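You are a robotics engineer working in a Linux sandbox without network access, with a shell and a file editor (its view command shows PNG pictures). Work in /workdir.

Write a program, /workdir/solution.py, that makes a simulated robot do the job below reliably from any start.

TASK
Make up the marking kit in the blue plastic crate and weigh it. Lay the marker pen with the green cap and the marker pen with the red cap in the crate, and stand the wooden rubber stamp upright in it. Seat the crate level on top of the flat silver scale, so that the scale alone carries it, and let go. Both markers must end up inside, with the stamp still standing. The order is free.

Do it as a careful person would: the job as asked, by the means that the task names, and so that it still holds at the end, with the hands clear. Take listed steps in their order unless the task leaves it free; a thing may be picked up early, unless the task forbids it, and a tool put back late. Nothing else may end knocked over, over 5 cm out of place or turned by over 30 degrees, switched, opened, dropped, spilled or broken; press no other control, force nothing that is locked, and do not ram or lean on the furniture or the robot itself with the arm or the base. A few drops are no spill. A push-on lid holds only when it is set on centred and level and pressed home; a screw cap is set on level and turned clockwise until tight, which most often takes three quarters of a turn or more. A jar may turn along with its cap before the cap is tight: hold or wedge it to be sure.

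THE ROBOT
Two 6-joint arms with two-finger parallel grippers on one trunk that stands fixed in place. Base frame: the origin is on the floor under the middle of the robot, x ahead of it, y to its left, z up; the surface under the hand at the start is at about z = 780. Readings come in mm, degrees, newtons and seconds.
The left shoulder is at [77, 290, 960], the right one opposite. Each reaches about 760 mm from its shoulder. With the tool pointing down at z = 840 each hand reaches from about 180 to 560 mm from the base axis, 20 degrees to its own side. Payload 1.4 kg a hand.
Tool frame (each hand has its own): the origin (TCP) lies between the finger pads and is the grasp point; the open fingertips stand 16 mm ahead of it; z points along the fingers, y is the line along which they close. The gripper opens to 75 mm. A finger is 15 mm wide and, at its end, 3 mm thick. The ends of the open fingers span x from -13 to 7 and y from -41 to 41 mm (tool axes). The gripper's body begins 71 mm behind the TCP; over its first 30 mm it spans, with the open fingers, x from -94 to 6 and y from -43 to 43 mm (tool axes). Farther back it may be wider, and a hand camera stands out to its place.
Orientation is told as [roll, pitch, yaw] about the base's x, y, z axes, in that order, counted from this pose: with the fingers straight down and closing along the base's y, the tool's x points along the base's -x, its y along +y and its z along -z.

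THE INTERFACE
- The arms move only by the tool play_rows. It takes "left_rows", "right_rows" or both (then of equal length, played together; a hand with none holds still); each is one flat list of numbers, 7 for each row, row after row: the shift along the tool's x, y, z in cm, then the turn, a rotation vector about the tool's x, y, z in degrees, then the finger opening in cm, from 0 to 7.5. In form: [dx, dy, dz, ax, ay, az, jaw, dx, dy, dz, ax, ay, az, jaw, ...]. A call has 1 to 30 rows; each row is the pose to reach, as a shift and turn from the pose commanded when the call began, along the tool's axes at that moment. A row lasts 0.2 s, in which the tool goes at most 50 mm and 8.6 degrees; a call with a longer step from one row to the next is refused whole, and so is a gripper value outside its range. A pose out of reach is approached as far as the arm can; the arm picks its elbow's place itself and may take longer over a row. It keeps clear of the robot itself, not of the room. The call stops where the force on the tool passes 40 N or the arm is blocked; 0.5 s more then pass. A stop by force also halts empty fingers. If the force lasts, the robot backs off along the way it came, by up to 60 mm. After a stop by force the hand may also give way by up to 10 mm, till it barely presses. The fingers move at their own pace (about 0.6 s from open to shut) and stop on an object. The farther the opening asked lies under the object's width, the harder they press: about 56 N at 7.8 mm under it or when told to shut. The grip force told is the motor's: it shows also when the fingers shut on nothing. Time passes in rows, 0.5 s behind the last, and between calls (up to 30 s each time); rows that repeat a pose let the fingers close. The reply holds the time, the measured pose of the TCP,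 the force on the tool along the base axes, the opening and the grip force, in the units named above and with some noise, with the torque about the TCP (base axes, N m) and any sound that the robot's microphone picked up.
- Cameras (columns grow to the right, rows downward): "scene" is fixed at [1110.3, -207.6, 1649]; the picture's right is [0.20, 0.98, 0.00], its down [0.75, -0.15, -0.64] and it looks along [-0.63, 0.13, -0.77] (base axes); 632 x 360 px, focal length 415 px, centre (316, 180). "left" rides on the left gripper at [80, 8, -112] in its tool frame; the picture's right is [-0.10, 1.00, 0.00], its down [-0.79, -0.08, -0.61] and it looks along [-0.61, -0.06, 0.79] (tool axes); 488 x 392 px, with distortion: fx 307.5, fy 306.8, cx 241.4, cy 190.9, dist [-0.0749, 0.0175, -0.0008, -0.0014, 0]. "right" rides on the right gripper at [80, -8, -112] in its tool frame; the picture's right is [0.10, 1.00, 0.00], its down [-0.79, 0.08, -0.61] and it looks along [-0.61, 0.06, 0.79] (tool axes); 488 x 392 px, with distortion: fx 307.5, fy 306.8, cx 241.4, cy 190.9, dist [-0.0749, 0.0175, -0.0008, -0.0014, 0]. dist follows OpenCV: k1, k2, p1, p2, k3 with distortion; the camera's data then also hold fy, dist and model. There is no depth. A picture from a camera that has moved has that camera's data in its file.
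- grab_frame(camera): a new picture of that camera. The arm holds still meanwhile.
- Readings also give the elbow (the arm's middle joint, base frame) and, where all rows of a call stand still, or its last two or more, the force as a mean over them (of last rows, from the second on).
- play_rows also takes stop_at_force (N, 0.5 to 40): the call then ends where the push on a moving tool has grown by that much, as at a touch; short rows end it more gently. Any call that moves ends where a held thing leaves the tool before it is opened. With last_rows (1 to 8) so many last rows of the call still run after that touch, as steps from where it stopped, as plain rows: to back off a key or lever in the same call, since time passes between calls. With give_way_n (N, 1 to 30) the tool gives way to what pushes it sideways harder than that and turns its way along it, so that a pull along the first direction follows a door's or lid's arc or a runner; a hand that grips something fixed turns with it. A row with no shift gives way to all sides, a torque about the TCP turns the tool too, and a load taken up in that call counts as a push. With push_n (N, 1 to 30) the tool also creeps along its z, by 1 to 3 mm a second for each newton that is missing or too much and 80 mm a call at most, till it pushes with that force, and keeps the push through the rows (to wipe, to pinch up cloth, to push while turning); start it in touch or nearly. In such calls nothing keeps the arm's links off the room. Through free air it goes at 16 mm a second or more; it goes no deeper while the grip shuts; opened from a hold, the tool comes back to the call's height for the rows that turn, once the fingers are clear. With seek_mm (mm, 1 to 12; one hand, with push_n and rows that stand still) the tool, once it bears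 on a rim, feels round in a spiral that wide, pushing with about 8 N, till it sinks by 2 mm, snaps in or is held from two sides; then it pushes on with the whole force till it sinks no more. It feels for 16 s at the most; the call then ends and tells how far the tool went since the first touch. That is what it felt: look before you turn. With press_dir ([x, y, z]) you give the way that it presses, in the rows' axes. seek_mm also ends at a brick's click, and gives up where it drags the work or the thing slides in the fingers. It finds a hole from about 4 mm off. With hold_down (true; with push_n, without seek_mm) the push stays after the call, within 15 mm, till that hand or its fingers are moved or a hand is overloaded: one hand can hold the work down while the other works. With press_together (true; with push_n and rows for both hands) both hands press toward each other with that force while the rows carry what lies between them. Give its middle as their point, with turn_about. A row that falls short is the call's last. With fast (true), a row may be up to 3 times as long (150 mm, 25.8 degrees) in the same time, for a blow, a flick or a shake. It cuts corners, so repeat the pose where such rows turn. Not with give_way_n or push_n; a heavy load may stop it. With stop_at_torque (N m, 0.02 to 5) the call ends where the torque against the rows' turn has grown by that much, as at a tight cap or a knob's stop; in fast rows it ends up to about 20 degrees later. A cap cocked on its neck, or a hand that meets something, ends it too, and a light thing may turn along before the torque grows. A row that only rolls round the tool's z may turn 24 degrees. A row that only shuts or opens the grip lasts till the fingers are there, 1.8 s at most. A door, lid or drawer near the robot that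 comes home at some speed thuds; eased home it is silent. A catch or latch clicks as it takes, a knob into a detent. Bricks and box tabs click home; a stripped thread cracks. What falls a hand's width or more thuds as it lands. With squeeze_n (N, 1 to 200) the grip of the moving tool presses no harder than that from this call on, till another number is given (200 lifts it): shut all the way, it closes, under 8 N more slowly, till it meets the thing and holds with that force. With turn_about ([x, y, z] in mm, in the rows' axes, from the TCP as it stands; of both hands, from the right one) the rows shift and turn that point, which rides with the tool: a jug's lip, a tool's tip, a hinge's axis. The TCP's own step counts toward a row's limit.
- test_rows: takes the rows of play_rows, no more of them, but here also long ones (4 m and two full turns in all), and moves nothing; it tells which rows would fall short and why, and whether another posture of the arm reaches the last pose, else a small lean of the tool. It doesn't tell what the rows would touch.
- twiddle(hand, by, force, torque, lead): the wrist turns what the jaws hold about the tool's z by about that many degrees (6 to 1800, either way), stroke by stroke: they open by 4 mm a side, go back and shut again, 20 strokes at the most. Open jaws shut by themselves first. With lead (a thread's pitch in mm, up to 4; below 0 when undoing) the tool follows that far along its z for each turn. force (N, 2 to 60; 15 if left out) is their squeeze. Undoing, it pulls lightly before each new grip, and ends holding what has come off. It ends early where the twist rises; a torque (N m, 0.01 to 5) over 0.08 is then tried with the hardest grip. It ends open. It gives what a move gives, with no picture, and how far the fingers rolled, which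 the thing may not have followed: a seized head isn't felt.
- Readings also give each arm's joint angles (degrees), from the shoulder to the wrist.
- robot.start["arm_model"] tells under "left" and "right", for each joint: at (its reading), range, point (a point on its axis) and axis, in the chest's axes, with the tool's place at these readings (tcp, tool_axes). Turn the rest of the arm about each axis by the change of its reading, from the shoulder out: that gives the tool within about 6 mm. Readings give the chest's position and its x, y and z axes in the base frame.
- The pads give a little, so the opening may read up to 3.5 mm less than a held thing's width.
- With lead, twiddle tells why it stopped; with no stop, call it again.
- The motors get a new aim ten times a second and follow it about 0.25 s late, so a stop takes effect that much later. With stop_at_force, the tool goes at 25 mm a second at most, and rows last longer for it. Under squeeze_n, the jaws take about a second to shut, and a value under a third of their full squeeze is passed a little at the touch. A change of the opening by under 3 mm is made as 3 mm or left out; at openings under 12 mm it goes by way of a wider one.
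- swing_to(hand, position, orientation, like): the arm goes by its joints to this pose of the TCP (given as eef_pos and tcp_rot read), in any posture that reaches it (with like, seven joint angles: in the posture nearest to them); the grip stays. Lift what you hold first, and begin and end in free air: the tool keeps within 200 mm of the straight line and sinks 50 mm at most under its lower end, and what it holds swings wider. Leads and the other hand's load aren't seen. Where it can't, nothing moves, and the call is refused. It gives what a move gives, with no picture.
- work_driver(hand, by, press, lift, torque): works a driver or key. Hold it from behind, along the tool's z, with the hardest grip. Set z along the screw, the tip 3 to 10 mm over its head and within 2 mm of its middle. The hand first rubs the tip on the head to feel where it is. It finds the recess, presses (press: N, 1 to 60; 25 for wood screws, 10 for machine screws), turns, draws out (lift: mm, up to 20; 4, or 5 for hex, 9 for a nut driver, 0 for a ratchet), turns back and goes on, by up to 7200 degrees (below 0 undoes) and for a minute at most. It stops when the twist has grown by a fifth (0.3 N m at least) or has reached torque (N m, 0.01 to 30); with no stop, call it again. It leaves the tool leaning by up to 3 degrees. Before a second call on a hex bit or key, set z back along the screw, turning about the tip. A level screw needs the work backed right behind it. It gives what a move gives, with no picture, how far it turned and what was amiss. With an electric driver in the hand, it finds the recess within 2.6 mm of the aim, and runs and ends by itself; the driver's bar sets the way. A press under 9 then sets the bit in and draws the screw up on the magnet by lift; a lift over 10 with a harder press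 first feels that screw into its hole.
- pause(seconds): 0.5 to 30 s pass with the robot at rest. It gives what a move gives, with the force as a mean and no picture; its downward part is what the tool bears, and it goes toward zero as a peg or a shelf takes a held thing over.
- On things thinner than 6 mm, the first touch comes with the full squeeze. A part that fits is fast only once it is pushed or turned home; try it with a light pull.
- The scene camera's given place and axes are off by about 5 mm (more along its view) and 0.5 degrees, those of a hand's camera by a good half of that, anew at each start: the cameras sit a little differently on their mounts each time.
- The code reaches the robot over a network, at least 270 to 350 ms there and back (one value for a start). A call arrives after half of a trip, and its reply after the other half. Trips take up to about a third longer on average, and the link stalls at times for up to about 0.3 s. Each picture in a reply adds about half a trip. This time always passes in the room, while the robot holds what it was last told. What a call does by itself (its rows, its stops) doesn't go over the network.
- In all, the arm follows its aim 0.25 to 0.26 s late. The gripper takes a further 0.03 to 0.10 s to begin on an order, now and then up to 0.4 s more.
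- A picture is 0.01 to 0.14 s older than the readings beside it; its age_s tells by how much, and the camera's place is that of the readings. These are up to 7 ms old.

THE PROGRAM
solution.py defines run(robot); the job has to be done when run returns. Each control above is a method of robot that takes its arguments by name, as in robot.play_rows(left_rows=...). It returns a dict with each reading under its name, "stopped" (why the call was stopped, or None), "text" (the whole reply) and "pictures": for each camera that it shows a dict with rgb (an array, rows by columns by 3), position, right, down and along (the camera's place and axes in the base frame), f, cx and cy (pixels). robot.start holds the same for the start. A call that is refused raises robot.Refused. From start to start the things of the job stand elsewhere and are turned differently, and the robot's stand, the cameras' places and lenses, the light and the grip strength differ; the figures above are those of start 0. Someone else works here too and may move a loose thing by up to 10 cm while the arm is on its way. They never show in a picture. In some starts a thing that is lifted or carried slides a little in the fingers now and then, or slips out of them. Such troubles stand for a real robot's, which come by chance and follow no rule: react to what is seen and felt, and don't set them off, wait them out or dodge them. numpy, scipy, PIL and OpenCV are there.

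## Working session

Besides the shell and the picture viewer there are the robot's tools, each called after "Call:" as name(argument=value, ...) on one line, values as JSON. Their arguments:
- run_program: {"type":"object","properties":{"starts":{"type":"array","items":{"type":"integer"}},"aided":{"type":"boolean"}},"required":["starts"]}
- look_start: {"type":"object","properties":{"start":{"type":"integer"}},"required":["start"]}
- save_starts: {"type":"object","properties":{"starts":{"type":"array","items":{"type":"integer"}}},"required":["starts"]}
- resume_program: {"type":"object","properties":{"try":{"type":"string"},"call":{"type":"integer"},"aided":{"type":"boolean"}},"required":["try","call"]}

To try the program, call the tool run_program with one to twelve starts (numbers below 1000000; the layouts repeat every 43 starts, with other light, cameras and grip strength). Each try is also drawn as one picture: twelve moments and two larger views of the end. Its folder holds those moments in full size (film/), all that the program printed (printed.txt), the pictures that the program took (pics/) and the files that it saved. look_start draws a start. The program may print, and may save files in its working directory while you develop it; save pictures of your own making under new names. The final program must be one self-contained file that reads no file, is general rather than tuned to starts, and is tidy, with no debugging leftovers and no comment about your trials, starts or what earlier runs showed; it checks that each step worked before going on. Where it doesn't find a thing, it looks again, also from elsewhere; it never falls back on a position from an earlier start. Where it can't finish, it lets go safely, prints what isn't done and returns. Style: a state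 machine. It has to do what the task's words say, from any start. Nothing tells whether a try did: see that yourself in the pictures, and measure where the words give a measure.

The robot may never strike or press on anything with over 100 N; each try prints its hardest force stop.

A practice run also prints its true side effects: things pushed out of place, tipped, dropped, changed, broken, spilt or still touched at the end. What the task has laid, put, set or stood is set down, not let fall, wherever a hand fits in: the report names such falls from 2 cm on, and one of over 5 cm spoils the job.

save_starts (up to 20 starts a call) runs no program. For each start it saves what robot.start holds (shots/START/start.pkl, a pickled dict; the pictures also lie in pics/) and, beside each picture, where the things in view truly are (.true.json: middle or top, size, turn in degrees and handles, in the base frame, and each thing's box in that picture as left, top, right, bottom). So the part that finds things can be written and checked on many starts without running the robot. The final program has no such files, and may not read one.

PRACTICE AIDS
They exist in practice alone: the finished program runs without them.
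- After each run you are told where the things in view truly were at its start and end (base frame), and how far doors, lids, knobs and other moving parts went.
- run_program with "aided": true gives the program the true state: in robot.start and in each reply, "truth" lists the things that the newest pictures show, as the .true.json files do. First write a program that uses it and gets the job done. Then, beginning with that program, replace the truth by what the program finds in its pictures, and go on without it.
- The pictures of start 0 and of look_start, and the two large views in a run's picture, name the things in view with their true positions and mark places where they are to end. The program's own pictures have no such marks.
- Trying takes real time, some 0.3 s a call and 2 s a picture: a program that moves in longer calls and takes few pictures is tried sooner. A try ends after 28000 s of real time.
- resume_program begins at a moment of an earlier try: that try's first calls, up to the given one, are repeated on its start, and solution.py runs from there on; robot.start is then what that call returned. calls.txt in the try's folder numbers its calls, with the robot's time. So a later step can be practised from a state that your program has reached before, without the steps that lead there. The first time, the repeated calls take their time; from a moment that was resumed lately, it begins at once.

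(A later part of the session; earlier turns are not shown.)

```bash
cd /workdir; cat src/c_motion.py src/e_job.py
```

```text
# ---------------------------------------------------------------- the arms

SIDES, OTHER = {'left': 1, 'right': -1}, {'left': 'right', 'right': 'left'}
FINGERS_DOWN = np.diag([-1.0, 1.0, -1.0])
UPPER_ARM, FOREARM, FOREARM_CRANK = 264.0, float(np.hypot(245, 60)), float(np.arctan2(60, 245))
SHOULDER_OUT, WRIST_LINK, WRIST_TO_TCP = 20.0, 74.0, np.array([44.0, 0.0, 166.3])
LOWEST, HIGHEST = rad([-100, -60, 25, -80, 25, -113]), rad([100, 112, 160, 85, 155, 113])
FINGERTIP, WIDE_OPEN = 16.0, 75.0
OUT_OF_REACH = 'out of reach'
NO_LOAD = np.zeros((0, 4))


def shoulder(side):
    return np.array([60.0, 300.0 * SIDES[side], 960.0])


def tool_axes(yaw, roll, pitch):
    """Fingers down, pitched about their closing line, rolled and then turned."""
    return turn('z', yaw) @ turn('x', roll) @ turn('y', pitch) @ FINGERS_DOWN


def arm_plane(heading):
    """The normal of the plane that the arm works in, and its directions by their angle below the level."""
    out = np.stack([np.cos(heading), np.sin(heading), 0 * heading], -1)
    return np.cross(UP, out), lambda dip: out * np.cos(dip)[..., None] - UP * np.sin(dip)[..., None]


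def forward(side, joints):
    """Tool place, tool axes and balls (middles, radii) round the arm for a stack of joint angles."""
    heading, lean, bend, nod, swivel, spin = np.moveaxis(joints, -1, 0)
    normal, direction = arm_plane(heading)
    dip = lean + bend - np.pi / 2
    elbow = shoulder(side) + SHOULDER_OUT * direction(0 * dip) + UPPER_ARM * direction(lean - np.pi / 2)
    wrist = elbow + FOREARM * direction(dip - FOREARM_CRANK)
    link, under = direction(dip + nod), direction(dip + nod + np.pi / 2)
    z = link * np.sin(swivel)[..., None] + normal * np.cos(swivel)[..., None]
    x = under * np.cos(spin)[..., None] + np.cross(z, under) * np.sin(spin)[..., None]
    axes = np.stack([x, np.cross(z, x), z], -1)
    knuckle = wrist + WRIST_LINK * link
    middles = [knuckle - 65 * under + 5 * link, wrist, elbow]
    middles += [wrist - back * direction(dip) for back in (60, 120, 180)]
    return knuckle + axes @ WRIST_TO_TCP, axes, (np.stack(middles, -2), np.array([40.0, 42, 45, 30, 30, 30]))


def inverse(side, place, axes):
    """Joint angles for a stack of tool poses, and the least angle left to a joint's limit (below 0: out of reach)."""
    x, z = axes[..., 0], axes[..., 2]
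    knuckle = place - axes @ WRIST_TO_TCP - shoulder(side)
    heading = np.arctan2(knuckle[..., 1], knuckle[..., 0])
    normal, direction = arm_plane(heading)
    out = direction(0 * heading)
    dip = np.arctan2(-z[..., 2], (z * out).sum(-1))
    wrist = knuckle - WRIST_LINK * direction(dip) - SHOULDER_OUT * out
    span = np.linalg.norm(wrist, axis=-1)
    fold = np.arccos(np.clip((span ** 2 - UPPER_ARM ** 2 - FOREARM ** 2) / (2 * UPPER_ARM * FOREARM), -1, 1))
    lean = (np.arctan2((wrist * out).sum(-1), wrist[..., 2])
            - np.arctan2(FOREARM * np.sin(fold), UPPER_ARM + FOREARM * np.cos(fold)))
    bend = fold + FOREARM_CRANK
    under = direction(dip + np.pi / 2)
    spin = np.arctan2((x * np.cross(z, under)).sum(-1), (x * under).sum(-1))
    swivel = np.arccos(np.clip((z * normal).sum(-1), -1, 1))
    joints = np.stack([heading, lean, bend, dip - lean - bend + np.pi / 2, swivel, spin], -1)
    stretch = rad(0.6) * (UPPER_ARM + FOREARM - 8 - span)
    return joints, np.minimum(np.minimum(joints - LOWEST, HIGHEST - joints).min(-1), stretch)


def hand_balls(side, jaw):
    """Balls (x, y, z, radius) round the hand in its tool frame; the first four are the fingertips."""
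    finger = [(-6, 1.5, 12, 4), (2, 1.5, 12, 4), (-4, 3, -8, 9), (-8, 7, -30, 13), (-8, 12, -56, 15),
              (-35, 10, -57, 14), (-60, 10, -64, 12), (-85, 8, -66, 12)]
    balls = [(x, sign * (jaw / 2 + y), z, radius) for x, y, z, radius in finger for sign in (1, -1)]
    balls += [(x, y, -84, 19) for x in (-12, -45, -78) for y in (-28, 0, 28)]
    balls += [(-44, 0, -120, 32), (-44, 0, -160, 34)]
    balls += [(20, 0, -118, 10), (50, 0, -115, 10), (82, 8 * SIDES[side], -114, 21)]
    return np.array(balls, float)


def body_balls(side, joints, jaw, load=NO_LOAD):
    """Middles and radii of the balls round the load, the hand and the arm, in that order."""
    place, axes, (middles, radii) = forward(side, joints)
    balls = np.vstack([load, hand_balls(side, jaw)])
    on_tool = place[..., None, :] + balls[:, :3] @ np.swapaxes(axes, -1, -2)
    return np.concatenate([on_tool, middles], -2), np.concatenate([balls[:, 3], radii])


def gaps(middles, radii, boxes):
    """For each ball, its distance from the nearest box."""
    least = np.full(middles.shape[:-1], 200.0)
    for box in boxes:
        least = np.minimum(least, box.distance(middles.reshape(-1, 3)).reshape(least.shape))
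    return least - radii


def plan_way(side, start, goal, boxes, jaw, load=NO_LOAD):
    """Joint angles at the corners of a way that keeps clear of the boxes and the table, or None."""
    shares = np.linspace(0, 1, 11)[1:, None]
    weights = np.array([2.5, 2.5, 2, 1.2, 1, 0.6])

    def clearance(joints):
        middles, radii = body_balls(side, joints, jaw, load)
        return np.minimum(gaps(middles, radii, boxes), middles[..., 2] - radii - TABLE + 10).min(-1)

    def judge(vias):
        ends = np.ones((len(vias), 1, 1))
        corners = np.concatenate([start * ends, vias, goal * ends], 1)
        legs = np.diff(corners, axis=1)
        free = clearance(corners[:, :-1, None] + shares * legs[:, :, None])
        lengths = np.linalg.norm(legs * weights, axis=-1)
        crowding = (np.maximum(45 - free, 0) / 20) ** 3
        return (lengths * (1 + 3 * crowding.mean(-1))).sum(-1) + crowding.max((1, 2)), free.min((1, 2))

    seeds = []
    for first, last in rad(grid([0, 10, 20, 32, 45], [0, 10, 20, 32, 45])):
        a, b = start - first * np.eye(6)[1], goal - last * np.eye(6)[1]
        seeds.append([a, (a + b) / 2, b])
    vias = np.clip(seeds, LOWEST, HIGHEST)
    wanted = min(35.0, clearance(start) - 2, clearance(goal) - 2)
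    random = np.random.default_rng(0)
    for attempt in range(16):
        costs, least = judge(vias)
        order = np.argsort(costs)
        best, free = vias[order[0]], least[order[0]]
        if free >= wanted and (attempt >= 4 or free >= 35):
            break
        noise = random.normal(size=(80, 3, 6)) * (random.random((80, 3, 1)) < 0.6) * 0.3 * 0.88 ** attempt / weights
        vias = np.vstack([best[None], np.clip(vias[order[random.integers(6, size=80)]] + noise, LOWEST, HIGHEST)])
    return np.vstack([start, best, goal]) if free >= min(wanted - 3, 8) else None


class Setback(Exception):
    """A step did not work; the job takes a new look and goes on from there."""


class Arm:
    """One arm. Its soft joints leave the tool's pose some way off the commanded aim."""

    def __init__(self, robot, side):
        self.robot, self.side = robot, side
        self.note(robot.start)
        self.aim = self.pose
        self.jaw = min(self.width, WIDE_OPEN)
        self.load = NO_LOAD

    def note(self, reply):
        axes = Rotation.from_euler('xyz', reply[f'{self.side}_tcp_rot'], degrees=True).as_matrix() @ FINGERS_DOWN
        self.pose = Pose(np.array(reply[f'{self.side}_eef_pos'], float), axes)
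        self.width = max(float(reply[f'{self.side}_gripper_width']), 0.0)
        self.joints = inverse(self.side, self.pose.p, self.pose.R)[0]

    def play(self, aims, **options):
        """Go through aims, given in the base frame. Returns why the arm stopped, or None."""
        for first in range(0, len(aims), 30):
            rows = []
            for aim in aims[first:first + 30]:
                step = self.aim.inverse() @ aim
                rows += [*step.p / 10, *Rotation.from_matrix(step.R).as_rotvec(degrees=True), self.jaw / 10]
            reply = self.robot.play_rows(**{f'{self.side}_rows': [float(v) for v in rows]}, **options)
            self.note(reply)
            if reply['stopped'] or OUT_OF_REACH in reply['text']:
                self.aim = self.pose
                return reply['stopped'] or OUT_OF_REACH
            self.aim = aim
        return None

    def follow(self, aims):
        stopped = aims and self.play(self.aim.line_to(aims[0], 40.0, rad(8)) + aims[1:])
        if stopped and (stopped != OUT_OF_REACH or np.linalg.norm(self.pose.p - aims[-1].p) > 25):
            raise Setback(f'the {self.side} arm was stopped: {stopped}')

    def move(self, aim, step=20.0):
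        self.follow(self.aim.line_to(aim, step))

    def shift(self, by, step=10.0):
        """Move from where the tool is, whatever it was pressing on."""
        self.move(self.pose.shifted(by), step)

    def ease(self):
        """Stop pressing on whatever the tool touches."""
        self.move(self.pose, 8)

    def feel_down(self, steps=3):
        """Sink by small steps till the tool stops following, because it bears on something."""
        for _ in range(steps):
            height = self.pose.p[2]
            self.move(self.aim.shifted(-6 * UP), 4)
            if self.pose.p[2] > height - 3:
                return

    def nudge(self, goal, step=20.0):
        """Change the aim by what the tool lacks of a pose."""
        self.move(Pose(self.aim.p + goal.p - self.pose.p, goal.R @ self.pose.R.T @ self.aim.R), step)

    def set_jaw(self, jaw, **options):
        self.jaw = jaw
        self.play([self.aim] * (4 if jaw == 0 else 2), **options)

    def settle_at(self, pose):
        """Name a nearby pose outright, so that the aim is known exactly again."""
        angles = Rotation.from_matrix(pose.R @ FINGERS_DOWN).as_euler('xyz', degrees=True)
        self.note(self.robot.swing_to(hand=self.side, position=pose.p.tolist(), orientation=angles.tolist()))
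        self.aim = pose

    def way_to(self, goal, boxes):
        """Poses on a way to another pose that is clear of the boxes."""
        joints = inverse(self.side, goal.p, goal.R)[0]
        corners = plan_way(self.side, self.joints, joints, boxes, max(self.width, self.jaw), self.load)
        if corners is None:
            raise Setback(f'there is no free way for the {self.side} arm')
        poses = []
        for a, b in zip(corners, corners[1:]):
            places, axes, _ = forward(self.side, np.linspace(a, b, 41))
            spins = Rotation.from_matrix(np.swapaxes(axes[:-1], 1, 2) @ axes[1:]).magnitude()
            count = int(40 * max(np.linalg.norm(np.diff(places, axis=0), axis=1).max() / 32, spins.max() / rad(7))) + 1
            poses += map(Pose, *forward(self.side, np.linspace(a, b, count + 1)[1:])[:2])
        return poses

    def reach(self, goal, boxes):
        self.follow(self.way_to(goal, boxes))

    def look(self):
        """A picture of the hand's camera, with the hand's own parts marked as unseen."""
        view = View(self.robot.grab_frame(camera=self.side)['pictures'][self.side])
        finger = np.vstack([grid([-9, 8], [-1.5, 5], [17]), grid([-45, 6], [-1.5, 30], [-60])]) + [0, self.width / 2, 0]
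        parts = [finger, finger * [1, -1, 1], grid([-95, 6], [-68, 68], [-59, -110])]
        view.hidden = view.draw([self.pose.to_base(part) for part in parts])
        return view


# ---------------------------------------------------------------- the job

ROBOT_PLATE = Box(Pose(np.array([60.0, 0.0, 865.0])), np.array([110.0, 440.0, 30.0]))
PARKED = {side: Pose(*forward(side, rad([40 * sign, -25, 105, 75, 90, 0]))[:2]) for side, sign in SIDES.items()}
LOOKOUT = {side: Pose(*forward(side, rad([-28 * sign, -20, 88, 80, 90, 0]))[:2]) for side, sign in SIDES.items()}
SCALE_SIDE = np.array([620.0, -270.0, TABLE])
YAWS = rad(np.arange(0, 360, 15))
CRATE_SPOTS = grid(np.arange(-140, 61, 20), np.arange(-100, 101, 20), [CRATE_FLOOR], YAWS)
BEST_SPOTS = {'green': (0, -55), 'red': (-100, -15), 'stamp': (-10, 55)}
EASY, FAIR, FAR = 6.0, 13.0, 635.0
MOST_TRIES, MOST_RELAYS, MOST_GRIPS, MOST_TOWS, MOST_SETBACKS, MOST_STEPS = 16, 4, 7, 10, 18, 300


def backed(tool, distance):
    return tool @ Pose(-distance * UP)


def kept_above(tool, floor, side, jaw):
    """A tool pose, raised by as much as its fingertips would reach below a floor."""
    tips = hand_balls(side, jaw)[:4]
    return tool.shifted(max(floor - min(tool.to_base(tips[:, :3])[:, 2] - tips[:, 3]), 0) * UP)


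@dataclass
class Sighting:
    pose: Pose = None
    score: float = 0.0
    inside: bool = False


@dataclass
class Move:
    thing: Thing
    side: str
    grasp: Choice
    into_crate: bool
    cost: float


def best_sighting(sightings, expected):
    """The sighting that fits best, with some favour for one near the pose that is expected, if any is."""
    def merit(seen):
        return seen.score - 0.2 * ramp(np.linalg.norm(seen.pose.p - (expected or seen.pose).p), 60, 200)

    return max((seen for seen in sightings if seen.score > 0.25), key=merit, default=Sighting())


class Job:
    """The state machine: each state is a method that returns the next state."""

    def __init__(self, robot):
        self.robot = robot
        self.arms = {side: Arm(robot, side) for side in SIDES}
        self.things = [Pen('green'), Pen('red'), Stamp('stamp')]
        self.stand = self.scale = self.goal = None
        self.parcels = []
        self.near_edge, self.left_edge = np.inf, -np.inf
        self.arm = self.thing = self.move = self.hold = self.landing = None
        self.to_scale = self.checked = False
        self.setbacks = self.crate_grips = self.tows = 0

    def run(self):
        state = self.begin
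        for _ in range(MOST_STEPS):
            try:
                state = state()
            except (Setback, self.robot.Refused) as trouble:
                print(f'Setback in {state.__name__}: {trouble}')
                self.setbacks += 1
                state = self.recover if self.setbacks < MOST_SETBACKS else self.finish
            if state is None:
                return
        self.finish()

    # ---- what is known

    @property
    def crate(self):
        return crate_pose(self.stand, self.scale)

    @property
    def seated(self):
        return (self.stand is not None and self.scale is not None and abs(self.stand[3]) < rad(3)
                and support_margin(self.scale, self.stand[:2]) > 45
                and crate_gap(self.stand[None], self.parcels)[0] > 4)

    @property
    def waiting(self):
        return [thing for thing in self.things if (thing.fell or not thing.packed) and thing.tries < MOST_TRIES]

    def over_crate(self, place, margin=-CRATE_WALL):
        return bool((np.abs(self.crate.to_local(place)[:2]) < CRATE_HALF + margin).all())

    def floor_at(self, place, inside):
        if inside:
            return self.crate.to_base([*self.crate.to_local(place)[:2], CRATE_FLOOR])[2]
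        return TABLE + SCALE_HEIGHT * (self.scale is not None and support_margin(self.scale, place[:2]) > 0)

    def floor_under(self, thing):
        return self.floor_at(thing.pose.p, thing.in_crate is not None)

    def fixtures(self):
        """The robot's plate, the scale, the parcels, and the part of the bench that is not known to be clear."""
< truncated lines 333-506 >
                tool, planned, score = now @ planned.inverse() @ tool, now, seen.score
            if elsewhere or inverse(arm.side, tool.p, tool.R)[1] < -rad(2):
                self.record(thing, seen)
                return None
            goal = kept_above(tool, floor, arm.side, thing.loose)
            arm.nudge(backed(goal, distance), 12)
        thing.pose = planned
        return goal

    def take_hold(self, arm, tool, grasp, loose):
        """Go down to a tool pose and grip without pressing; a slanted hand goes the last bit with narrowed fingers."""
        last_bit = abs(tool.R[2, 1]) * (arm.jaw - loose) / 2
        arm.nudge(tool.shifted((last_bit - (1 if grasp.on_floor else 5)) * UP), 6)
        if grasp.on_floor:
            arm.feel_down()
        if last_bit > 2:
            arm.ease()
            arm.set_jaw(loose, squeeze_n=grasp.squeeze)
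            arm.shift(-(last_bit + 6) * UP, 5)
        arm.ease()
        arm.set_jaw(0.0, squeeze_n=grasp.squeeze)

    def plan_push(self, thing):
        """The way to rake a thing to a handier place, as (side, tool pose, push), or None."""
        near = self.side_for(thing.pose.p)
        for side in (near, OTHER[near]):
            choice, push = plan_rake(side, near, thing, self.floor_under(thing), self.obstacles(thing), self.near_edge)
            if push is not None:
                return side, choice.tool, push
        return None

    # ---- states: getting to know the bench

    def begin(self):
        self.seek_crate(self.overview())
        if not astray(self.stand):
            self.near_edge, self.left_edge = self.stand[0] - 170, self.stand[1] + 230
        return self.survey

    def survey(self):
        for arm in self.arms.values():
            self.park(arm)
        view = self.overview()
        self.seek_crate(view)
        self.find_scale(view)
        for thing in self.things:
            if thing.in_crate is None:
                seen = self.spot(thing, view)
                moved = (thing.sure and seen.score > thing.sure_score
                         and np.linalg.norm(thing.middle(seen.pose) - thing.middle(thing.pose)) > 35)
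                if moved or seen.score > thing.score:
                    self.record(thing, seen)
        return self.choose

    def search(self):
        """Look for the thing with the hand cameras: where it seemed to be, then round the crate and in it."""
        thing = self.thing
        first = -1 if thing.name == 'green' else 1
        beside = [(x, sign * y, 0) for sign in (first, -first) for x, y in ((-150, 260), (50, 260), (-60, 400))]
        points = list(self.crate.to_base(beside[:3] + [(-70, 0, 0), (80, 0, 0)] + beside[3:] + [(-270, 0, 0)]))
        for point in ([thing.pose.p] if thing.pose is not None else []) + points:
            view = self.look_at(point)
            seen = self.spot(thing, view) if view else Sighting()
            if seen.score > thing.sure_score:
                self.record(thing, seen)
                return self.choose
        thing.tries += 5
        raise Setback(f'{thing.title} is not to be found')

    def search_scale(self):
        for point in self.crate.to_base([(0, -320, 0), (-100, -380, 0), (80, -380, 0)]):
            view = self.look_at(point)
            if view:
                self.find_scale(view)
            if self.scale is not None:
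                return self.choose
        raise Setback('the scale is not to be found')

    def choose(self):
        """Decide what comes next: a search, a thing to move, or the crate."""
        if self.scale is None:
            return self.search_scale
        if astray(self.stand) and self.tows < MOST_TOWS and not self.to_scale:
            return self.tow_crate
        waiting = self.waiting
        for self.thing in waiting:
            if not self.thing.sure:
                return self.search
        if not waiting:
            if self.seated or self.crate_grips >= MOST_GRIPS:
                return self.finish if self.checked else self.check_kit
            self.to_scale, self.goal = True, seat_for_crate(self.scale, self.parcels, self.stand[2])
            return self.grip_crate
        loads = [(self.side_for(thing.pose.p), thing) for thing in waiting]
        if overreach(self.stand, loads) > 35 and self.crate_grips < 3 and not self.to_scale:
            self.goal = stand_within_reach(self.stand, loads, self.fixtures(), self.near_edge)
            if overreach(self.goal, loads) < overreach(self.stand, loads) - 20:
                return self.grip_crate
        return self.choose_thing

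    def choose_thing(self):
        """Take the first thing that is fairly easy to move, or else the easiest; rake one that is hard to get."""
        self.checked = False
        moves = []
        for thing in self.waiting:
            moves.append(self.best_move(thing))
            if moves[-1].cost < FAIR:
                break
        move = self.move = min(moves, key=lambda move: move.cost)
        thing = self.thing = move.thing
        if not np.isfinite(move.cost):
            return self.rake
        far = np.linalg.norm((thing.pose.p - shoulder(move.side))[:2]) > FAR
        slanted = abs(move.grasp.tool.R[2, 1]) > 0.2
        hard = len(thing.missed_from) >= 4 or (far and slanted and thing.tries < MOST_TRIES / 2)
        return self.rake if hard and self.plan_push(thing) else self.pick

    # ---- states: the markers and the stamp

    def rake(self):
        """Push a thing to a handier place with the shut fingers."""
        thing, plan = self.thing, self.plan_push(self.thing)
        thing.tries, thing.missed_from = thing.tries + (1 if plan else 6), []
        if plan is None:
            thing.score = 0
            raise Setback(f'{thing.title} is out of reach')
        side, tool, push = plan
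        arm = self.take_turn(side)
        arm.set_jaw(0.0, squeeze_n=20)
        arm.reach(tool.shifted(45 * UP), self.obstacles())
        arm.nudge(tool, 8)
        if thing.in_crate is None:
            arm.feel_down()
            arm.shift(-9 * UP)
        thing.pose, thing.score = thing.pose.shifted(0.7 * push), 0
        arm.move(arm.aim.shifted(push), 6)
        arm.shift(55 * UP - 10 * unit(push), 20)
        thing.in_crate = None
        return self.survey

    def pick(self):
        thing, grasp = self.thing, self.move.grasp
        thing.tries += 1
        arm = self.take_turn(self.move.side)
        arm.set_jaw(thing.jaw)
        arm.reach(backed(grasp.tool, thing.hover), self.obstacles())
        tool = self.close_in(arm, thing, grasp.tool)
        if tool is None:
            thing.missed_from.append(grasp.tool)
            return self.choose
        self.take_hold(arm, tool, grasp, thing.loose)
        if not thing.fits(arm.width):
            thing.missed_from += [grasp.tool] * 2
            raise Setback(f'the fingers did not get {thing.title} ({arm.width:.0f} mm)')
        self.hold = grasp.hold
        arm.load = thing.balls(self.hold)
        thing.pose = thing.in_crate = None
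        thing.score, thing.missed_from = 0, []
        arm.shift(10 * UP - 45 * arm.pose.R[:, 2])
        return self.carry

    def carry(self):
        """Bring the held thing over its place, with a last look at the crate before the hand goes in."""
        arm, thing, into_crate = self.arm, self.thing, self.move.into_crate
        room = self.room_for(arm.side, thing, into_crate)
        self.landing = plan_set_down(arm.side, thing, self.hold, room, self.obstacles())
        if not np.isfinite(self.landing.cost):
            raise Setback(f'there is no room to set down {thing.title}')
        way = arm.way_to(self.landing.tool.shifted(40 * UP), self.obstacles())
        outside = [i for i, pose in enumerate(way) if into_crate and pose.p[2] > TABLE + CRATE_HEIGHT + 60]
        if outside:
            arm.follow(way[:outside[-1] + 1])
            way = way[outside[-1] + 1:]
            if self.crate_moved():
                return self.carry
        arm.follow(way)
        if not thing.fits(arm.width):
            raise Setback(f'{thing.title} has slipped')
        return self.set_down

    def set_down(self):
        arm, thing, tool = self.arm, self.thing, self.landing.tool
        arm.nudge(tool.shifted(14 * UP), 10)
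        arm.nudge(tool.shifted(-5 * UP), 4)
        arm.load, thing.pose, thing.fell = NO_LOAD, self.landing.thing, False
        thing.relays += not self.move.into_crate
        arm.ease()
        arm.set_jaw(thing.jaw - 8)
        arm.shift(thing.retreat(tool.R))
        self.confirm(thing, self.spot(thing, arm.look()))
        return self.survey

    # ---- states: the crate

    def tow_crate(self):
        """Hook the shut fingers over the rim in a corner of the crate, and draw it one stroke nearer."""
        self.tows += 1
        side, hook, stroke = plan_tow(self.stand, self.scale, self.obstacles(with_crate=False))
        if side is None:
            self.tows = MOST_TOWS
            raise Setback('no corner of the crate is within reach')
        arm = self.take_turn(side)
        arm.set_jaw(0.0, squeeze_n=20)
        arm.reach(hook.tool.shifted(wall_retreat(hook.tool.R)), self.obstacles())
        arm.nudge(hook.tool.shifted(15 * UP), 10)
        arm.nudge(hook.tool, 5)
        arm.feel_down()
        arm.move(arm.aim.shifted(stroke - 8 * UP), 6)
        arm.shift(wall_retreat(arm.pose.R) * [0.2, 0.2, 1])
        return self.survey

    def grip_crate(self):
        """Pinch the crate's right wall."""
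        self.crate_grips += 1
        self.checked = False
        grips = {side: plan_crate_grip(side, self.stand, self.goal, self.scale, self.fixtures()) for side in SIDES}
        side = 'right' if grips['right'].cost < grips['left'].cost + 20 else 'left'
        if not np.isfinite(grips[side].cost):
            raise Setback('the crate is out of reach')
        arm, tool = self.take_turn(side), self.crate @ grips[side].tool
        arm.set_jaw(WIDE_OPEN)
        arm.reach(tool.shifted(wall_retreat(tool.R) + 10 * self.crate.R[:, 1]), self.obstacles())
        if self.crate_moved():
            return self.survey
        for share in (0.7, 0.25, 0):
            arm.nudge(tool.shifted(share * wall_retreat(tool.R)), 8)
        arm.set_jaw(0.0, squeeze_n=200)
        if not 5 < arm.width < 18:
            raise Setback(f'the fingers did not get the wall of the crate ({arm.width:.0f} mm)')
        self.crate_moved()
        self.hold = self.crate.inverse() @ arm.pose
        return self.raise_crate if self.to_scale else self.draw_crate

    def haul(self, stand, step):
        """Change the hand's aim by what the held crate lacks of a stand, and see where that has brought it."""
        arm, (_, _, yaw, lean) = self.arm, self.stand
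        grip = crate_pose([*stand[:2], yaw, stand[3]], self.scale).to_base(self.hold.p)
        lack = grip - [*self.crate.to_base(self.hold.p)[:2], arm.pose.p[2]]
        twist = np.clip(0.7 * (stand[2] - yaw), -rad(4), rad(4)) * (arm.aim.angle_to(arm.pose) < rad(10))
        spin = turn('z', yaw + twist) @ turn('x', lean - stand[3]) @ turn('z', -yaw)
        arm.move(Pose(arm.aim.p + lack, spin @ arm.aim.R), step)
        if not 5 < arm.width < 18:
            raise Setback('the crate has slipped')
        self.stand[3] = stand[3]
        self.find_crate(self.overview(), stand[3])
        return grip[2] - arm.pose.p[2]

    def raise_crate(self):
        """Tip the crate up till its right side is well above the scale."""
        for _ in range(4):
            if self.haul(drawn_stand(self.stand, self.goal, 0), 5) < 5:
                return self.draw_crate
        raise Setback('the crate does not come up')

    def draw_crate(self):
        for _ in range(9):
            way = np.linalg.norm((self.goal - self.stand)[:2])
            if way < 13:
                break
            stand = drawn_stand(self.stand, self.goal, min(0.8 + way / 400, 75 / way))
            stand[2:] = self.goal[2], stand[3] * self.to_scale
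            self.haul(stand, 8)
        return self.lower_crate

    def lower_crate(self):
        """Let the crate down, a little short of its seat: the soft arm pushes on as it is relieved."""
        arm, short = self.arm, self.goal + [-4, 9, 0, 0]
        for lean in rad([6, 3, 0, 0]) if self.to_scale else []:
            lack = self.haul(np.append((self.stand + 0.7 * (short - self.stand))[:3], lean), 3)
            if (lack > -4 and not lean) or arm.pose.p[2] > arm.aim.p[2] + 4:
                break
        arm.ease()
        arm.set_jaw(WIDE_OPEN)
        arm.shift(wall_retreat(arm.pose.R))
        return self.survey

    # ---- states: the end

    def check_kit(self):
        """See that each thing is still in the seated crate as it should be."""
        views = []
        for thing in [thing for thing in reversed(self.things) if thing.packed]:
            seen = best_sighting([self.spot(thing, view) for view in views], thing.pose)
            if seen.score < thing.sure_score + 0.1:
                views.append(self.look_at(thing.pose.p) or self.overview())
                seen = self.spot(thing, views[-1])
            self.confirm(thing, seen)
        self.checked = True
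        return self.survey

    def recover(self):
        """Let go of whatever is held, get the hands clear, and look again."""
        if self.stand is None:
            return self.begin
        if self.arm is not None:
            self.let_go(self.arm)
        return self.survey

    def let_go(self, arm):
        """Lower a held thing till it touches, open the fingers and draw back."""
        if len(arm.load):
            thing, floor = self.thing, self.floor_at(arm.pose.p, self.over_crate(arm.pose.p))
            thing.pose, thing.fell = Pose.flat(*arm.pose.p[:2], floor), not thing.fits(arm.width)
            if not thing.fell:
                lowest = min(arm.pose.to_base(arm.load[:, :3])[:, 2] - arm.load[:, 3])
                arm.play(arm.aim.line_to(arm.pose.shifted((floor - lowest) * UP), 5), stop_at_force=20)
        arm.load = NO_LOAD
        arm.set_jaw(max(arm.jaw, 60.0))
        if arm.pose.p[2] < TABLE + CRATE_HEIGHT + 25:
            arm.play(arm.aim.line_to(arm.pose.shifted(wall_retreat(arm.pose.R)), 10))

    def finish(self):
        for arm in self.arms.values():
            try:
                if arm is self.arm and arm.jaw == 0:
                    self.let_go(arm)
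                self.park(arm)
            except (Setback, self.robot.Refused) as trouble:
                print(f'The {arm.side} arm stays where it is: {trouble}')
        lacking = [f'{thing.title} is not in the crate as it should be' for thing in self.things if not thing.packed]
        lacking += [] if self.seated else ['the crate is not seated on the scale']
        print('Not done: ' + '; '.join(lacking) if lacking else 'Done: the packed crate is seated on the scale.')


def run(robot):
    Job(robot).run()
```

```bash
cd /workdir; cat dev/hp.py dev/mont.py; P=runs/037_start1001/pics; python dev/mont.py 3 1.0 $P/001_scene.png $P/010_right.png $P/012_right.png $P/016_right.png $P/028_right.png $P/052_right.png
```

```text
import glob,re,os
exec(open('dev/vis0.py').read())
for f in 'a_head b_vision c_motion d_plan'.split():exec(open(f'src/{f}.py').read())
def hand_views(d,states=('pick',)):
    files=sorted(f for f in glob.glob(d+'/pics/*.png') if not os.path.basename(f).startswith('000'))
    k=-1;state='';w=75;out=[];lines=open(d+'/log.txt').read().split('\n')
    for n,l in enumerate(lines):
        if re.match('[a-z]',l):state=l
        m=re.search(r' w ([\d.]+)$',l)
        if m:w=float(m[1])
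        if ' pic ' in l:k+=1
        m=re.match(r'   spot (\w+) ([\d.]+).*true \[(.*)\] tilt (\S+)',l)
        if m and state.split()[0] in states and 'scene' not in files[k]:
            side='left' if 'left' in files[k] else 'right';v=View(pic(files[k]))
            ax=np.array([[-.1*SIDES[side],1,0],[-.79,-.08*SIDES[side],-.61],[-.61,-.06*SIDES[side],.79]]).T
            tool=v.pose@Pose(np.array([80,8*SIDES[side],-112.]),Rotation.from_matrix(ax).as_matrix()).inverse()
            finger=np.vstack([grid([-9,8],[-1.5,5],[17]),grid([-45,6],[-1.5,30],[-60])])+[0,w/2,0]
            v.hidden=v.draw([tool.to_base(p) for p in [finger,finger*[1,-1,1],grid([-95,6],[-68,68],[-59,-110])]])
            end=[x for x in lines[n:n+9] if re.search(r'n=4 at .* w (1\d|2\d|3[0-5])',x)]
            out.append(dict(file=files[k],view=v,tool=tool,name=m[1],true=np.array(m[3].split(),float),state=state,tilt=m[4],end=re.search(r'at \S+ \S+ (\d+)\] off \S+ \S+ (\S+)\].* w (.*)',end[0]).groups() if end else ''))
    return out
import sys
from PIL import Image,ImageDraw
def mont(fs,cols=4,out='dev/v.png',sc=1):
    ims=[Image.open(f).convert('RGB') for f in fs];w=max(i.width for i in ims);h=max(i.height for i in ims)
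    w=int(w*sc);h=int(h*sc)
    M=Image.new('RGB',(w*min(cols,len(ims)),h*((len(ims)+cols-1)//cols)))
    for k,(i,f) in enumerate(zip(ims,fs)):
        i=i.resize((int(i.width*sc),int(i.height*sc)),Image.LANCZOS);ImageDraw.Draw(i).text((3,3),f.replace('runs/','').replace('pics/','')[-28:],fill=(255,255,0));M.paste(i,(k%cols*w,k//cols*h))
    M.save(out)
if __name__=='__main__':mont(sys.argv[3:],int(sys.argv[1]),sc=float(sys.argv[2]))
```

View /workdir/dev/v.png

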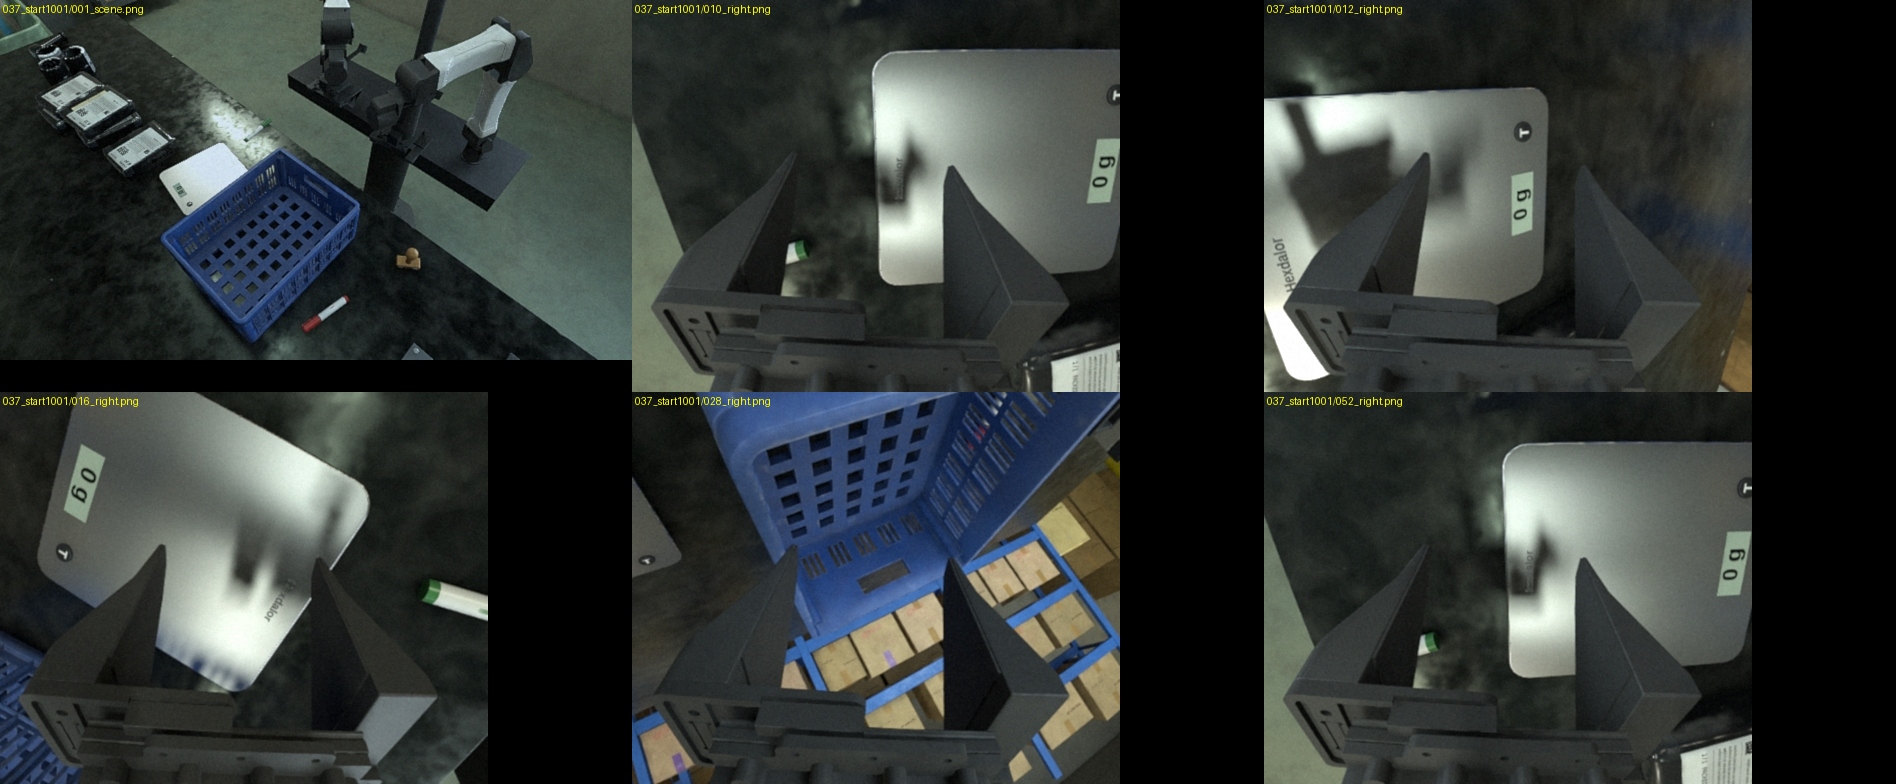

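```bash
cd /workdir; sed -n 98,282p src/e_job.py
```

```text
        return TABLE + SCALE_HEIGHT * (self.scale is not None and support_margin(self.scale, place[:2]) > 0)

    def floor_under(self, thing):
        return self.floor_at(thing.pose.p, thing.in_crate is not None)

    def fixtures(self):
        """The robot's plate, the scale, the parcels, and the part of the bench that is not known to be clear."""
        boxes = [ROBOT_PLATE] + self.parcels
        if self.scale is not None:
            boxes.append(Box.standing(self.scale, SCALE_HALF, SCALE_HEIGHT))
        if np.isfinite(self.left_edge):
            boxes += [Box.standing(Pose.flat(760, self.left_edge + beyond + 200, TABLE), [250, 200], height)
                      for beyond, height in ((75, 105), (200, 230))]
        return boxes

    def obstacles(self, without=None, with_crate=True):
        walls = crate_walls(self.crate) if with_crate and self.stand is not None else []
        return self.fixtures() + walls + [t.box() for t in self.things if t.pose is not None and t is not without]

    def side_for(self, place):
        return 'left' if place[1] > np.clip(self.stand[1], -60, 60) else 'right'

    # ---- looking

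    def overview(self):
        """A picture of the scene camera, with what the arms cover marked as unseen."""
        view = View(self.robot.grab_frame(camera='scene')['pictures']['scene'])
        for side, arm in self.arms.items():
            view.hide(*body_balls(side, arm.joints, arm.width, arm.load))
        return view

    def find_crate(self, view, held_lean=None):
        """Bring the crate's stand up to date. Returns how far it lies from the one known before."""
        stand = fit_crate(view, self.scale, held_lean or 0.0, self.stand)
        if stand is not None and held_lean is None and (lean := resting_lean(stand, self.scale)):
            stand = fit_crate(view, self.scale, lean, stand)
        if stand is None:
            raise Setback('the crate is not in sight')
        change = np.inf if self.stand is None else np.linalg.norm((stand - self.stand)[:3] * [1, 1, 200])
        self.stand = stand
        for thing in self.things:
            if thing.in_crate is not None:
                thing.pose = self.crate @ thing.in_crate
        return change

    def seek_crate(self, view):
        """Find the crate in a picture or, failing that, from both hands held high, which have to agree."""
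        try:
            self.find_crate(view)
        except Setback:
            changes = []
            for side in SIDES:
                self.take_turn(side).reach(LOOKOUT[side], self.obstacles())
                changes.append(self.find_crate(self.arm.look()))
            if changes[-1] > 60:
                raise

    def crate_moved(self):
        """Whether the scene camera shows the crate elsewhere than it was; an arm may hide it."""
        try:
            return self.find_crate(self.overview()) > 15
        except Setback:
            return False

    def find_scale(self, view):
        """Bring the scale and the parcel beside it up to date; if the crate should cover it, it has to show clearly."""
        crate = Box.standing(self.crate, CRATE_HALF, CRATE_HEIGHT)
        covered = self.scale is not None and crate.distance(self.scale.p + 30 * UP) < 70
        middle, reach = (SCALE_SIDE, 270) if self.scale is None else (self.scale.p - [0, 150 * covered, 0], 160)
        scale, score = fit_plate(view, SCALE_HALF, TABLE + SCALE_HEIGHT, middle, reach, crate)
        if score > (0.48 if covered else 0.36):
            self.scale = scale
            beside = scale.p + [100, -250, 0]
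            label, score = fit_plate(view, LABEL_HALF, TABLE + PARCEL_HEIGHT, beside, 150, crate, bright=True)
            if score > 0.3:
                self.parcels = [Box.standing(label, PARCEL_HALF, PARCEL_HEIGHT)]
            elif not self.parcels:
                self.parcels = [Box.standing(Pose.flat(*scale.p[:2] + [100, -210], TABLE), PARCEL_HALF, PARCEL_HEIGHT)]

    def spot(self, thing, view):
        """A thing as a picture shows it, on whatever carries it there."""
        eye, rim = view.pose.p, self.crate.p[2] + CRATE_HEIGHT
        sightings = []
        for pixel in thing.blobs(view):
            place = view.on_plane(pixel, TABLE + 30)[0]
            entry = eye + np.clip((eye[2] - rim) / (eye[2] - place[2]), 0, 1) * (place - eye)
            inside = self.over_crate(place) or self.over_crate(entry)
            if len(sightings) < 4 and (not inside or self.over_crate(place, 50)):
                unscreened = view.screened(crate_walls(self.crate), place)
                sightings.append(Sighting(*thing.fit(unscreened, pixel, self.floor_at(place, inside)), inside))
        return best_sighting(sightings, thing.pose if thing.sure else None)

    def record(self, thing, seen):
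        thing.pose, thing.score = seen.pose or thing.pose, seen.score
        thing.in_crate = self.crate.inverse() @ seen.pose if thing.sure and seen.inside else None
        if thing.sure and not seen.inside:
            if not thing.fell:
                self.near_edge = min(self.near_edge, seen.pose.p[0])
            if seen.pose.p[0] > 470:
                self.left_edge = max(self.left_edge, thing.balls(seen.pose)[:, 1].max() + (0 if thing.fell else 9))

    def confirm(self, thing, seen):
        """Record a thing that has been set down; that it has fallen over needs a second look."""
        self.record(thing, seen)
        if not thing.upright:
            thing.score = 0

    def look_at(self, point):
        """A hand camera's picture of a point, or None if no hand can take one."""
        side = self.side_for(point)
        choice = plan_look(side, point, self.obstacles(), crate_walls(self.crate))
        if not np.isfinite(choice.cost):
            return None
        arm = self.take_turn(side)
        arm.reach(choice.tool, self.obstacles())
        return arm.look()

    # ---- moving

    def park(self, arm):
        if np.linalg.norm(arm.pose.p - PARKED[arm.side].p) > 60:
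            arm.reach(PARKED[arm.side], self.obstacles())
            arm.settle_at(PARKED[arm.side])

    def take_turn(self, side):
        """Clear the other arm away and give the work to this one."""
        self.park(self.arms[OTHER[side]])
        self.arm = self.arms[side]
        return self.arm

    def room_for(self, side, thing, into_crate):
        """Where a thing may go: across the crate, or on the bench near the arm and in line with it."""
        if into_crate:
            spots = np.column_stack([self.crate.to_base(CRATE_SPOTS[:, :3]), CRATE_SPOTS[:, 3] + self.stand[2]])
            off = np.linalg.norm(CRATE_SPOTS[:, :2] - BEST_SPOTS[thing.name], axis=-1)
            return Room(spots, (off / 90) ** 2 + np.cos(CRATE_SPOTS[:, 3]) ** 2 / 2, thing.landings)
        across = self.stand[1] + SIDES[side] * np.arange(240, 421, 30)
        spots = grid(max(self.near_edge + 50, 400) + np.arange(0, 121, 30), across, [TABLE], YAWS)
        x, y = (spots[:, :2] - shoulder(side)[:2]).T
        costs = ((np.hypot(x, y) - 380) / 110) ** 2 + np.sin(spots[:, 3] - np.arctan2(y, x)) ** 2
        return Room(spots, costs, thing.landings + thing.rests)

    def best_move(self, thing):
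        """The easiest way to move a thing: straight into the crate, or first to a handier place."""
        def transfer(side, what, into_crate):
            grasp, landing = plan_transfer(side, what, self.room_for(side, thing, into_crate), self.obstacles(thing))
            return Move(thing, side, grasp, into_crate, grasp.cost), landing

        near, moves = self.side_for(thing.pose.p), []
        for side in (near, OTHER[near]):
            moves.append(transfer(side, thing, True)[0])
            if moves[-1].cost < EASY:
                return moves[-1]
        if thing.relays < MOST_RELAYS:
            relay, landing = transfer(near, thing, False)
            if np.isfinite(relay.cost):
                moved = copy.copy(thing)
                moved.pose = landing.thing
                relay.cost = 2 + 0.8 * relay.cost + min(transfer(near, moved, True)[0].cost, 20)
                moves.append(relay)
        return min(moves, key=lambda move: move.cost)

    def close_in(self, arm, thing, tool):
        """Near a tool pose by stages, keeping it true to the thing as the hand's camera sees it.

        A poorer look does not overrule a better one on how the thing rests. Returns the corrected pose, or None if
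        the thing is not where it was planned for.
        """
        planned, score, floor = thing.pose, 0.0, self.floor_under(thing)
        for distance in (thing.hover - 38, 17):
            seen = self.spot(thing, arm.look())
            if seen.pose is None:
                thing.score = 0
                return None
            if seen.score < score and (seen.pose @ planned.inverse()).R[2, 2] < 0.95:
                seen.pose = planned
            change = seen.pose @ planned.inverse()
            now = Pose(seen.pose.p, turn('z', wrap(change.yaw, np.pi if thing.upright else 2 * np.pi)) @ planned.R)
            elsewhere = (change.R[2, 2] < 0.95 or np.linalg.norm(now.p - thing.pose.p) > 45
                         or now.angle_to(thing.pose) > rad(20))
            if seen.score > score - 0.12:
                tool, planned, score = now @ planned.inverse() @ tool, now, seen.score
            if elsewhere or inverse(arm.side, tool.p, tool.R)[1] < -rad(2):
                self.record(thing, seen)
                return None
```

```bash
cd /workdir; sed -n 1,135p src/d_plan.py; grep -n "def plan_look" -A32 src/d_plan.py; cat dev/vis0.py
```

```text
# ---------------------------------------------------------------- planning

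PAD, KNOB_PAD = np.array([-2.0, 0.0, 7.0]), np.array([-3.0, 0.0, 1.0])
DRAW_LEAN, SEAT_LEAN = rad(13), rad(9)


class Thing:
    """A part of the kit: where it is or seems to be, and its pose in the crate once it is there."""

    def __init__(self, name):
        self.name = name
        self.pose = self.in_crate = None
        self.fell = False
        self.score = self.tries = self.relays = 0
        self.missed_from = []

    @property
    def sure(self):
        return self.score > self.sure_score

    @property
    def upright(self):
        return self.pose.R[2, 2] > 0.9

    @property
    def packed(self):
        return self.in_crate is not None and self.upright

    @property
    def loose(self):
        """An opening of the fingers that just leaves it free."""
        return self.widths[1] + 6

    def fits(self, width):
        return self.widths[0] < width < self.widths[1]

    def middle(self, pose):
        return pose.to_base(self.shape[:, :3].mean(0))

    def balls(self, pose):
        return np.column_stack([pose.to_base(self.shape[:, :3]), self.shape[:, 3]])


class Pen(Thing):
    """A marker, named by its cap's colour. Its pose is that of its middle."""
    shape = grid(np.linspace(-59, 59, 8), [0], [0], [PEN_RADIUS])
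    widths, jaw, hover, reach, sure_score = (12, 25), 44.0, 70.0, 640.0, 0.45
    rise, rake_height, grip, grip_span, most_roll = PEN_RADIUS, 3.0, np.zeros(3), 40.0, rad(28)
    grip_offsets, skews = (-52, -40, -20, 0, 20, 40, 52), range(-36, 37, 12)
    landings = [(Pose(np.zeros(3), turn('x', rad(roll))), (roll / 25) ** 2) for roll in range(-27, 28, 9)]
    rests = []

    @property
    def title(self):
        return f'the {self.name} marker'

    def box(self):
        return Box(self.pose, np.array([PEN_HALF, PEN_RADIUS, PEN_RADIUS]))

    def retreat(self, axes):
        """The shift that frees open fingers, with these axes, from the thing."""
        return 45 * UP

    def blobs(self, view):
        return view.blobs(self.name, 20, 2500)

    def fit(self, view, pixel, floor):
        pose, score = fit_pen(view, pixel, self.name, floor)
        near = score > 0.25 and np.linalg.norm(pose.p - view.pose.p) < 320
        return refit_pen(view, pose, self.name) if near else pose, score

    def grasps(self, side, boxes):
        return flank_grasps(side, self, boxes)

    def levelled(self, hold):
        """A pose in the tool frame that the thing has as good as the given one, and that suits a set-down."""
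        return hold @ Pose(np.zeros(3), turn('x', np.arctan2(hold.R[2, 1], -hold.R[2, 2])))


class Stamp(Thing):
    """The rubber stamp. Its pose is that of the middle of its sole."""
    title = 'the stamp'
    shape = np.array([[0, 0, KNOB_HEIGHT, KNOB_RADIUS], [-17, 0, 14, 18], [17, 0, 14, 18], [0, 0, 34, 9]])
    widths, jaw, hover, sure_score = (25, 39), WIDE_OPEN, 105.0, 0.62
    rise, rake_height, grip, grip_span, most_roll = 0.0, 7.0, 11 * UP, 8.0, rad(20)
    grip_offsets, skews = range(-8, 9, 4), range(-24, 25, 12)
    landings = [(Pose(UP * half * abs(np.sin(rad(lean))), turn(axis, rad(lean))), (lean / easy) ** 2)
                for axis, half, easy, leans in (('y', 31, 10, range(-33, 34, 11)), ('x', 16, 5, (-16, -8, 8, 16)))
                for lean in leans]
    rests = [(pose, 18.0) for rest, pose in STAMP_RESTS.items() if rest != 'upright']

    @property
    def reach(self):
        return 550.0 if self.in_crate is None else 440.0

    def box(self):
        return Box.standing(self.pose, [31, KNOB_RADIUS], KNOB_HEIGHT + KNOB_RADIUS)

    def retreat(self, axes):
        return -self.hover * axes[..., 2]

    def blobs(self, view):
        return view.blobs('wood', 120, 9000)

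    def fit(self, view, pixel, floor):
        """The rest that fits best; that the stamp lies is sure only from near by."""
        upright, *others = (fit_stamp(view, pixel, floor, rest) for rest in STAMP_RESTS)
        pose, score = max(others, key=lambda fit: fit[1])
        if score < upright[1] + 0.04:
            return upright
        return pose, score if view.on_plane(pixel, floor)[1] < 2 else min(score, self.sure_score)

    def grasps(self, side, boxes):
        return (flank_grasps(side, self, boxes) if self.upright else []) + knob_grasps(side, self, boxes)

    def levelled(self, hold):
        return hold


@dataclass
class Choice:
    """A tool pose with its cost, the pose that the thing has with it, and how it is gripped."""
    cost: float = np.inf
    tool: Pose = None
    thing: Pose = None
    squeeze: float = 40.0
    on_floor: bool = True

    @property
    def hold(self):
        """The thing's pose in the tool frame."""
        return self.tool.inverse() @ self.thing


281:def plan_look(side, point, boxes, walls):
282-    """A tool pose from which the hand's camera sees a point, past the fingers and the crate's walls."""
283-    yaw, roll, pitch, distance = grid(
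284-        rad(np.arange(-150, 151, 15)), rad([-30, -15, 0, 15, 30]), rad(np.arange(-50, 21, 10)), [260, 320, 390, 470]).T
285-    axes = tool_axes(yaw, roll, pitch)
286-    sight = axes @ unit(np.array([-0.34, 0, 0.94]))
287-    places = point - distance[:, None] * sight - axes @ [80, 8 * SIDES[side], -112]
288-    line = point - np.arange(40, 300, 15)[:, None, None] * sight
289-    costs = ((np.arccos(-sight[:, 2]) / rad(30)) ** 2 + ((distance - 260) / 150) ** 2 + (roll / rad(40)) ** 2
290-             + 6 * ramp(gaps(line, 0, walls).min(0), 35, 0) ** 2
291-             + rate(side, places, axes, np.zeros(3), boxes, TABLE + 60, WIDE_OPEN, room=70, least=30))
292-    i = costs.argmin()
293-    return Choice(costs[i], Pose(places[i], axes[i]))
294-
295-
296-def support_margin(scale, points):
297-    """How far points lie inside the outline of the scale."""
298-    return (SCALE_HALF - np.abs(scale.to_local(at_height(points, TABLE))[..., :2])).min(-1)
299-
300-
301-def crate_gap(stands, boxes):
302-    """For a stack of crate stands, the distance of the crate's foot from the nearest box."""
303-    foot = spread(stands, at_height(outline(CRATE_HALF, 14, 15)[0], 0), TABLE + 9)
304-    return gaps(foot, 0, boxes).min(-1)
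305-
306-
307-def seat_for_crate(scale, parcels, yaw_now):
308-    """The stand on the scale that is nearest to its middle and leaves room to the parcels."""
309-    dx, dy, yaw = grid(np.arange(-45, 1, 5), np.arange(0, 61, 5), rad([-6, -3, 0, 3, 6])).T
310-    stands = np.stack([scale.p[0] + dx, scale.p[1] + dy, yaw, 0 * yaw], -1)
311-    far = ramp(scale.p[0], 550, 750)
312-    costs = (((dx + 25 * far) / 25) ** 2 + ((dy - 10) / 30) ** 2 + (yaw / rad(4)) ** 2
313-             + ((yaw - yaw_now) / rad(12)) ** 2 + excess(24 - crate_gap(stands, parcels), 7)
import numpy as np,cv2,pickle,json
def load(i):
    s=pickle.load(open(f'shots/{i}/start.pkl','rb'));th={}
    for c in ['scene','left','right']:
        for t in json.load(open(f'shots/{i}/pics/000_{c}.true.json'))['things']:
            k=t['name']
            if k=='marker pen':k='red' if t['centre'][1]>0 else 'green'
            th[{'plastic crate':'crate','kitchen scale':'scale','rubber stamp':'stamp'}.get(k,k)]=t
    return s,th
def pic(f):
    d=json.load(open(f[:-4]+'.json'));d={k:np.array(v) if isinstance(v,list) else v for k,v in d.items()};d['rgb']=cv2.imread(f)[:,:,::-1].copy();return d
def proj(c,P):
    d=P-c['position'];z=d@c['along'];x=d@c['right']/z;y=d@c['down']/z
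    if 'dist' in c:
        k1,k2,p1,p2,k3=c['dist'];r=x*x+y*y;g=1+k1*r+k2*r*r+k3*r**3
        x,y=x*g+2*p1*x*y+p2*(r+2*x*x),y*g+p1*(r+2*y*y)+2*p2*x*y
    return np.stack([c['cx']+c['f']*x,c['cy']+c.get('fy',c['f'])*y],-1)
def rect(c,ctr,yaw,z,w,h,res):
    u,v=np.meshgrid((np.arange(int(w/res))+.5)*res-w/2,h/2-(np.arange(int(h/res))+.5)*res);a=np.radians(yaw)
    P=np.stack([ctr[0]+u*np.cos(a)-v*np.sin(a),ctr[1]+u*np.sin(a)+v*np.cos(a),0*u+z],-1);m=proj(c,P).astype(np.float32)
    return cv2.remap(c['rgb'],m[...,0],m[...,1],cv2.INTER_CUBIC)
```

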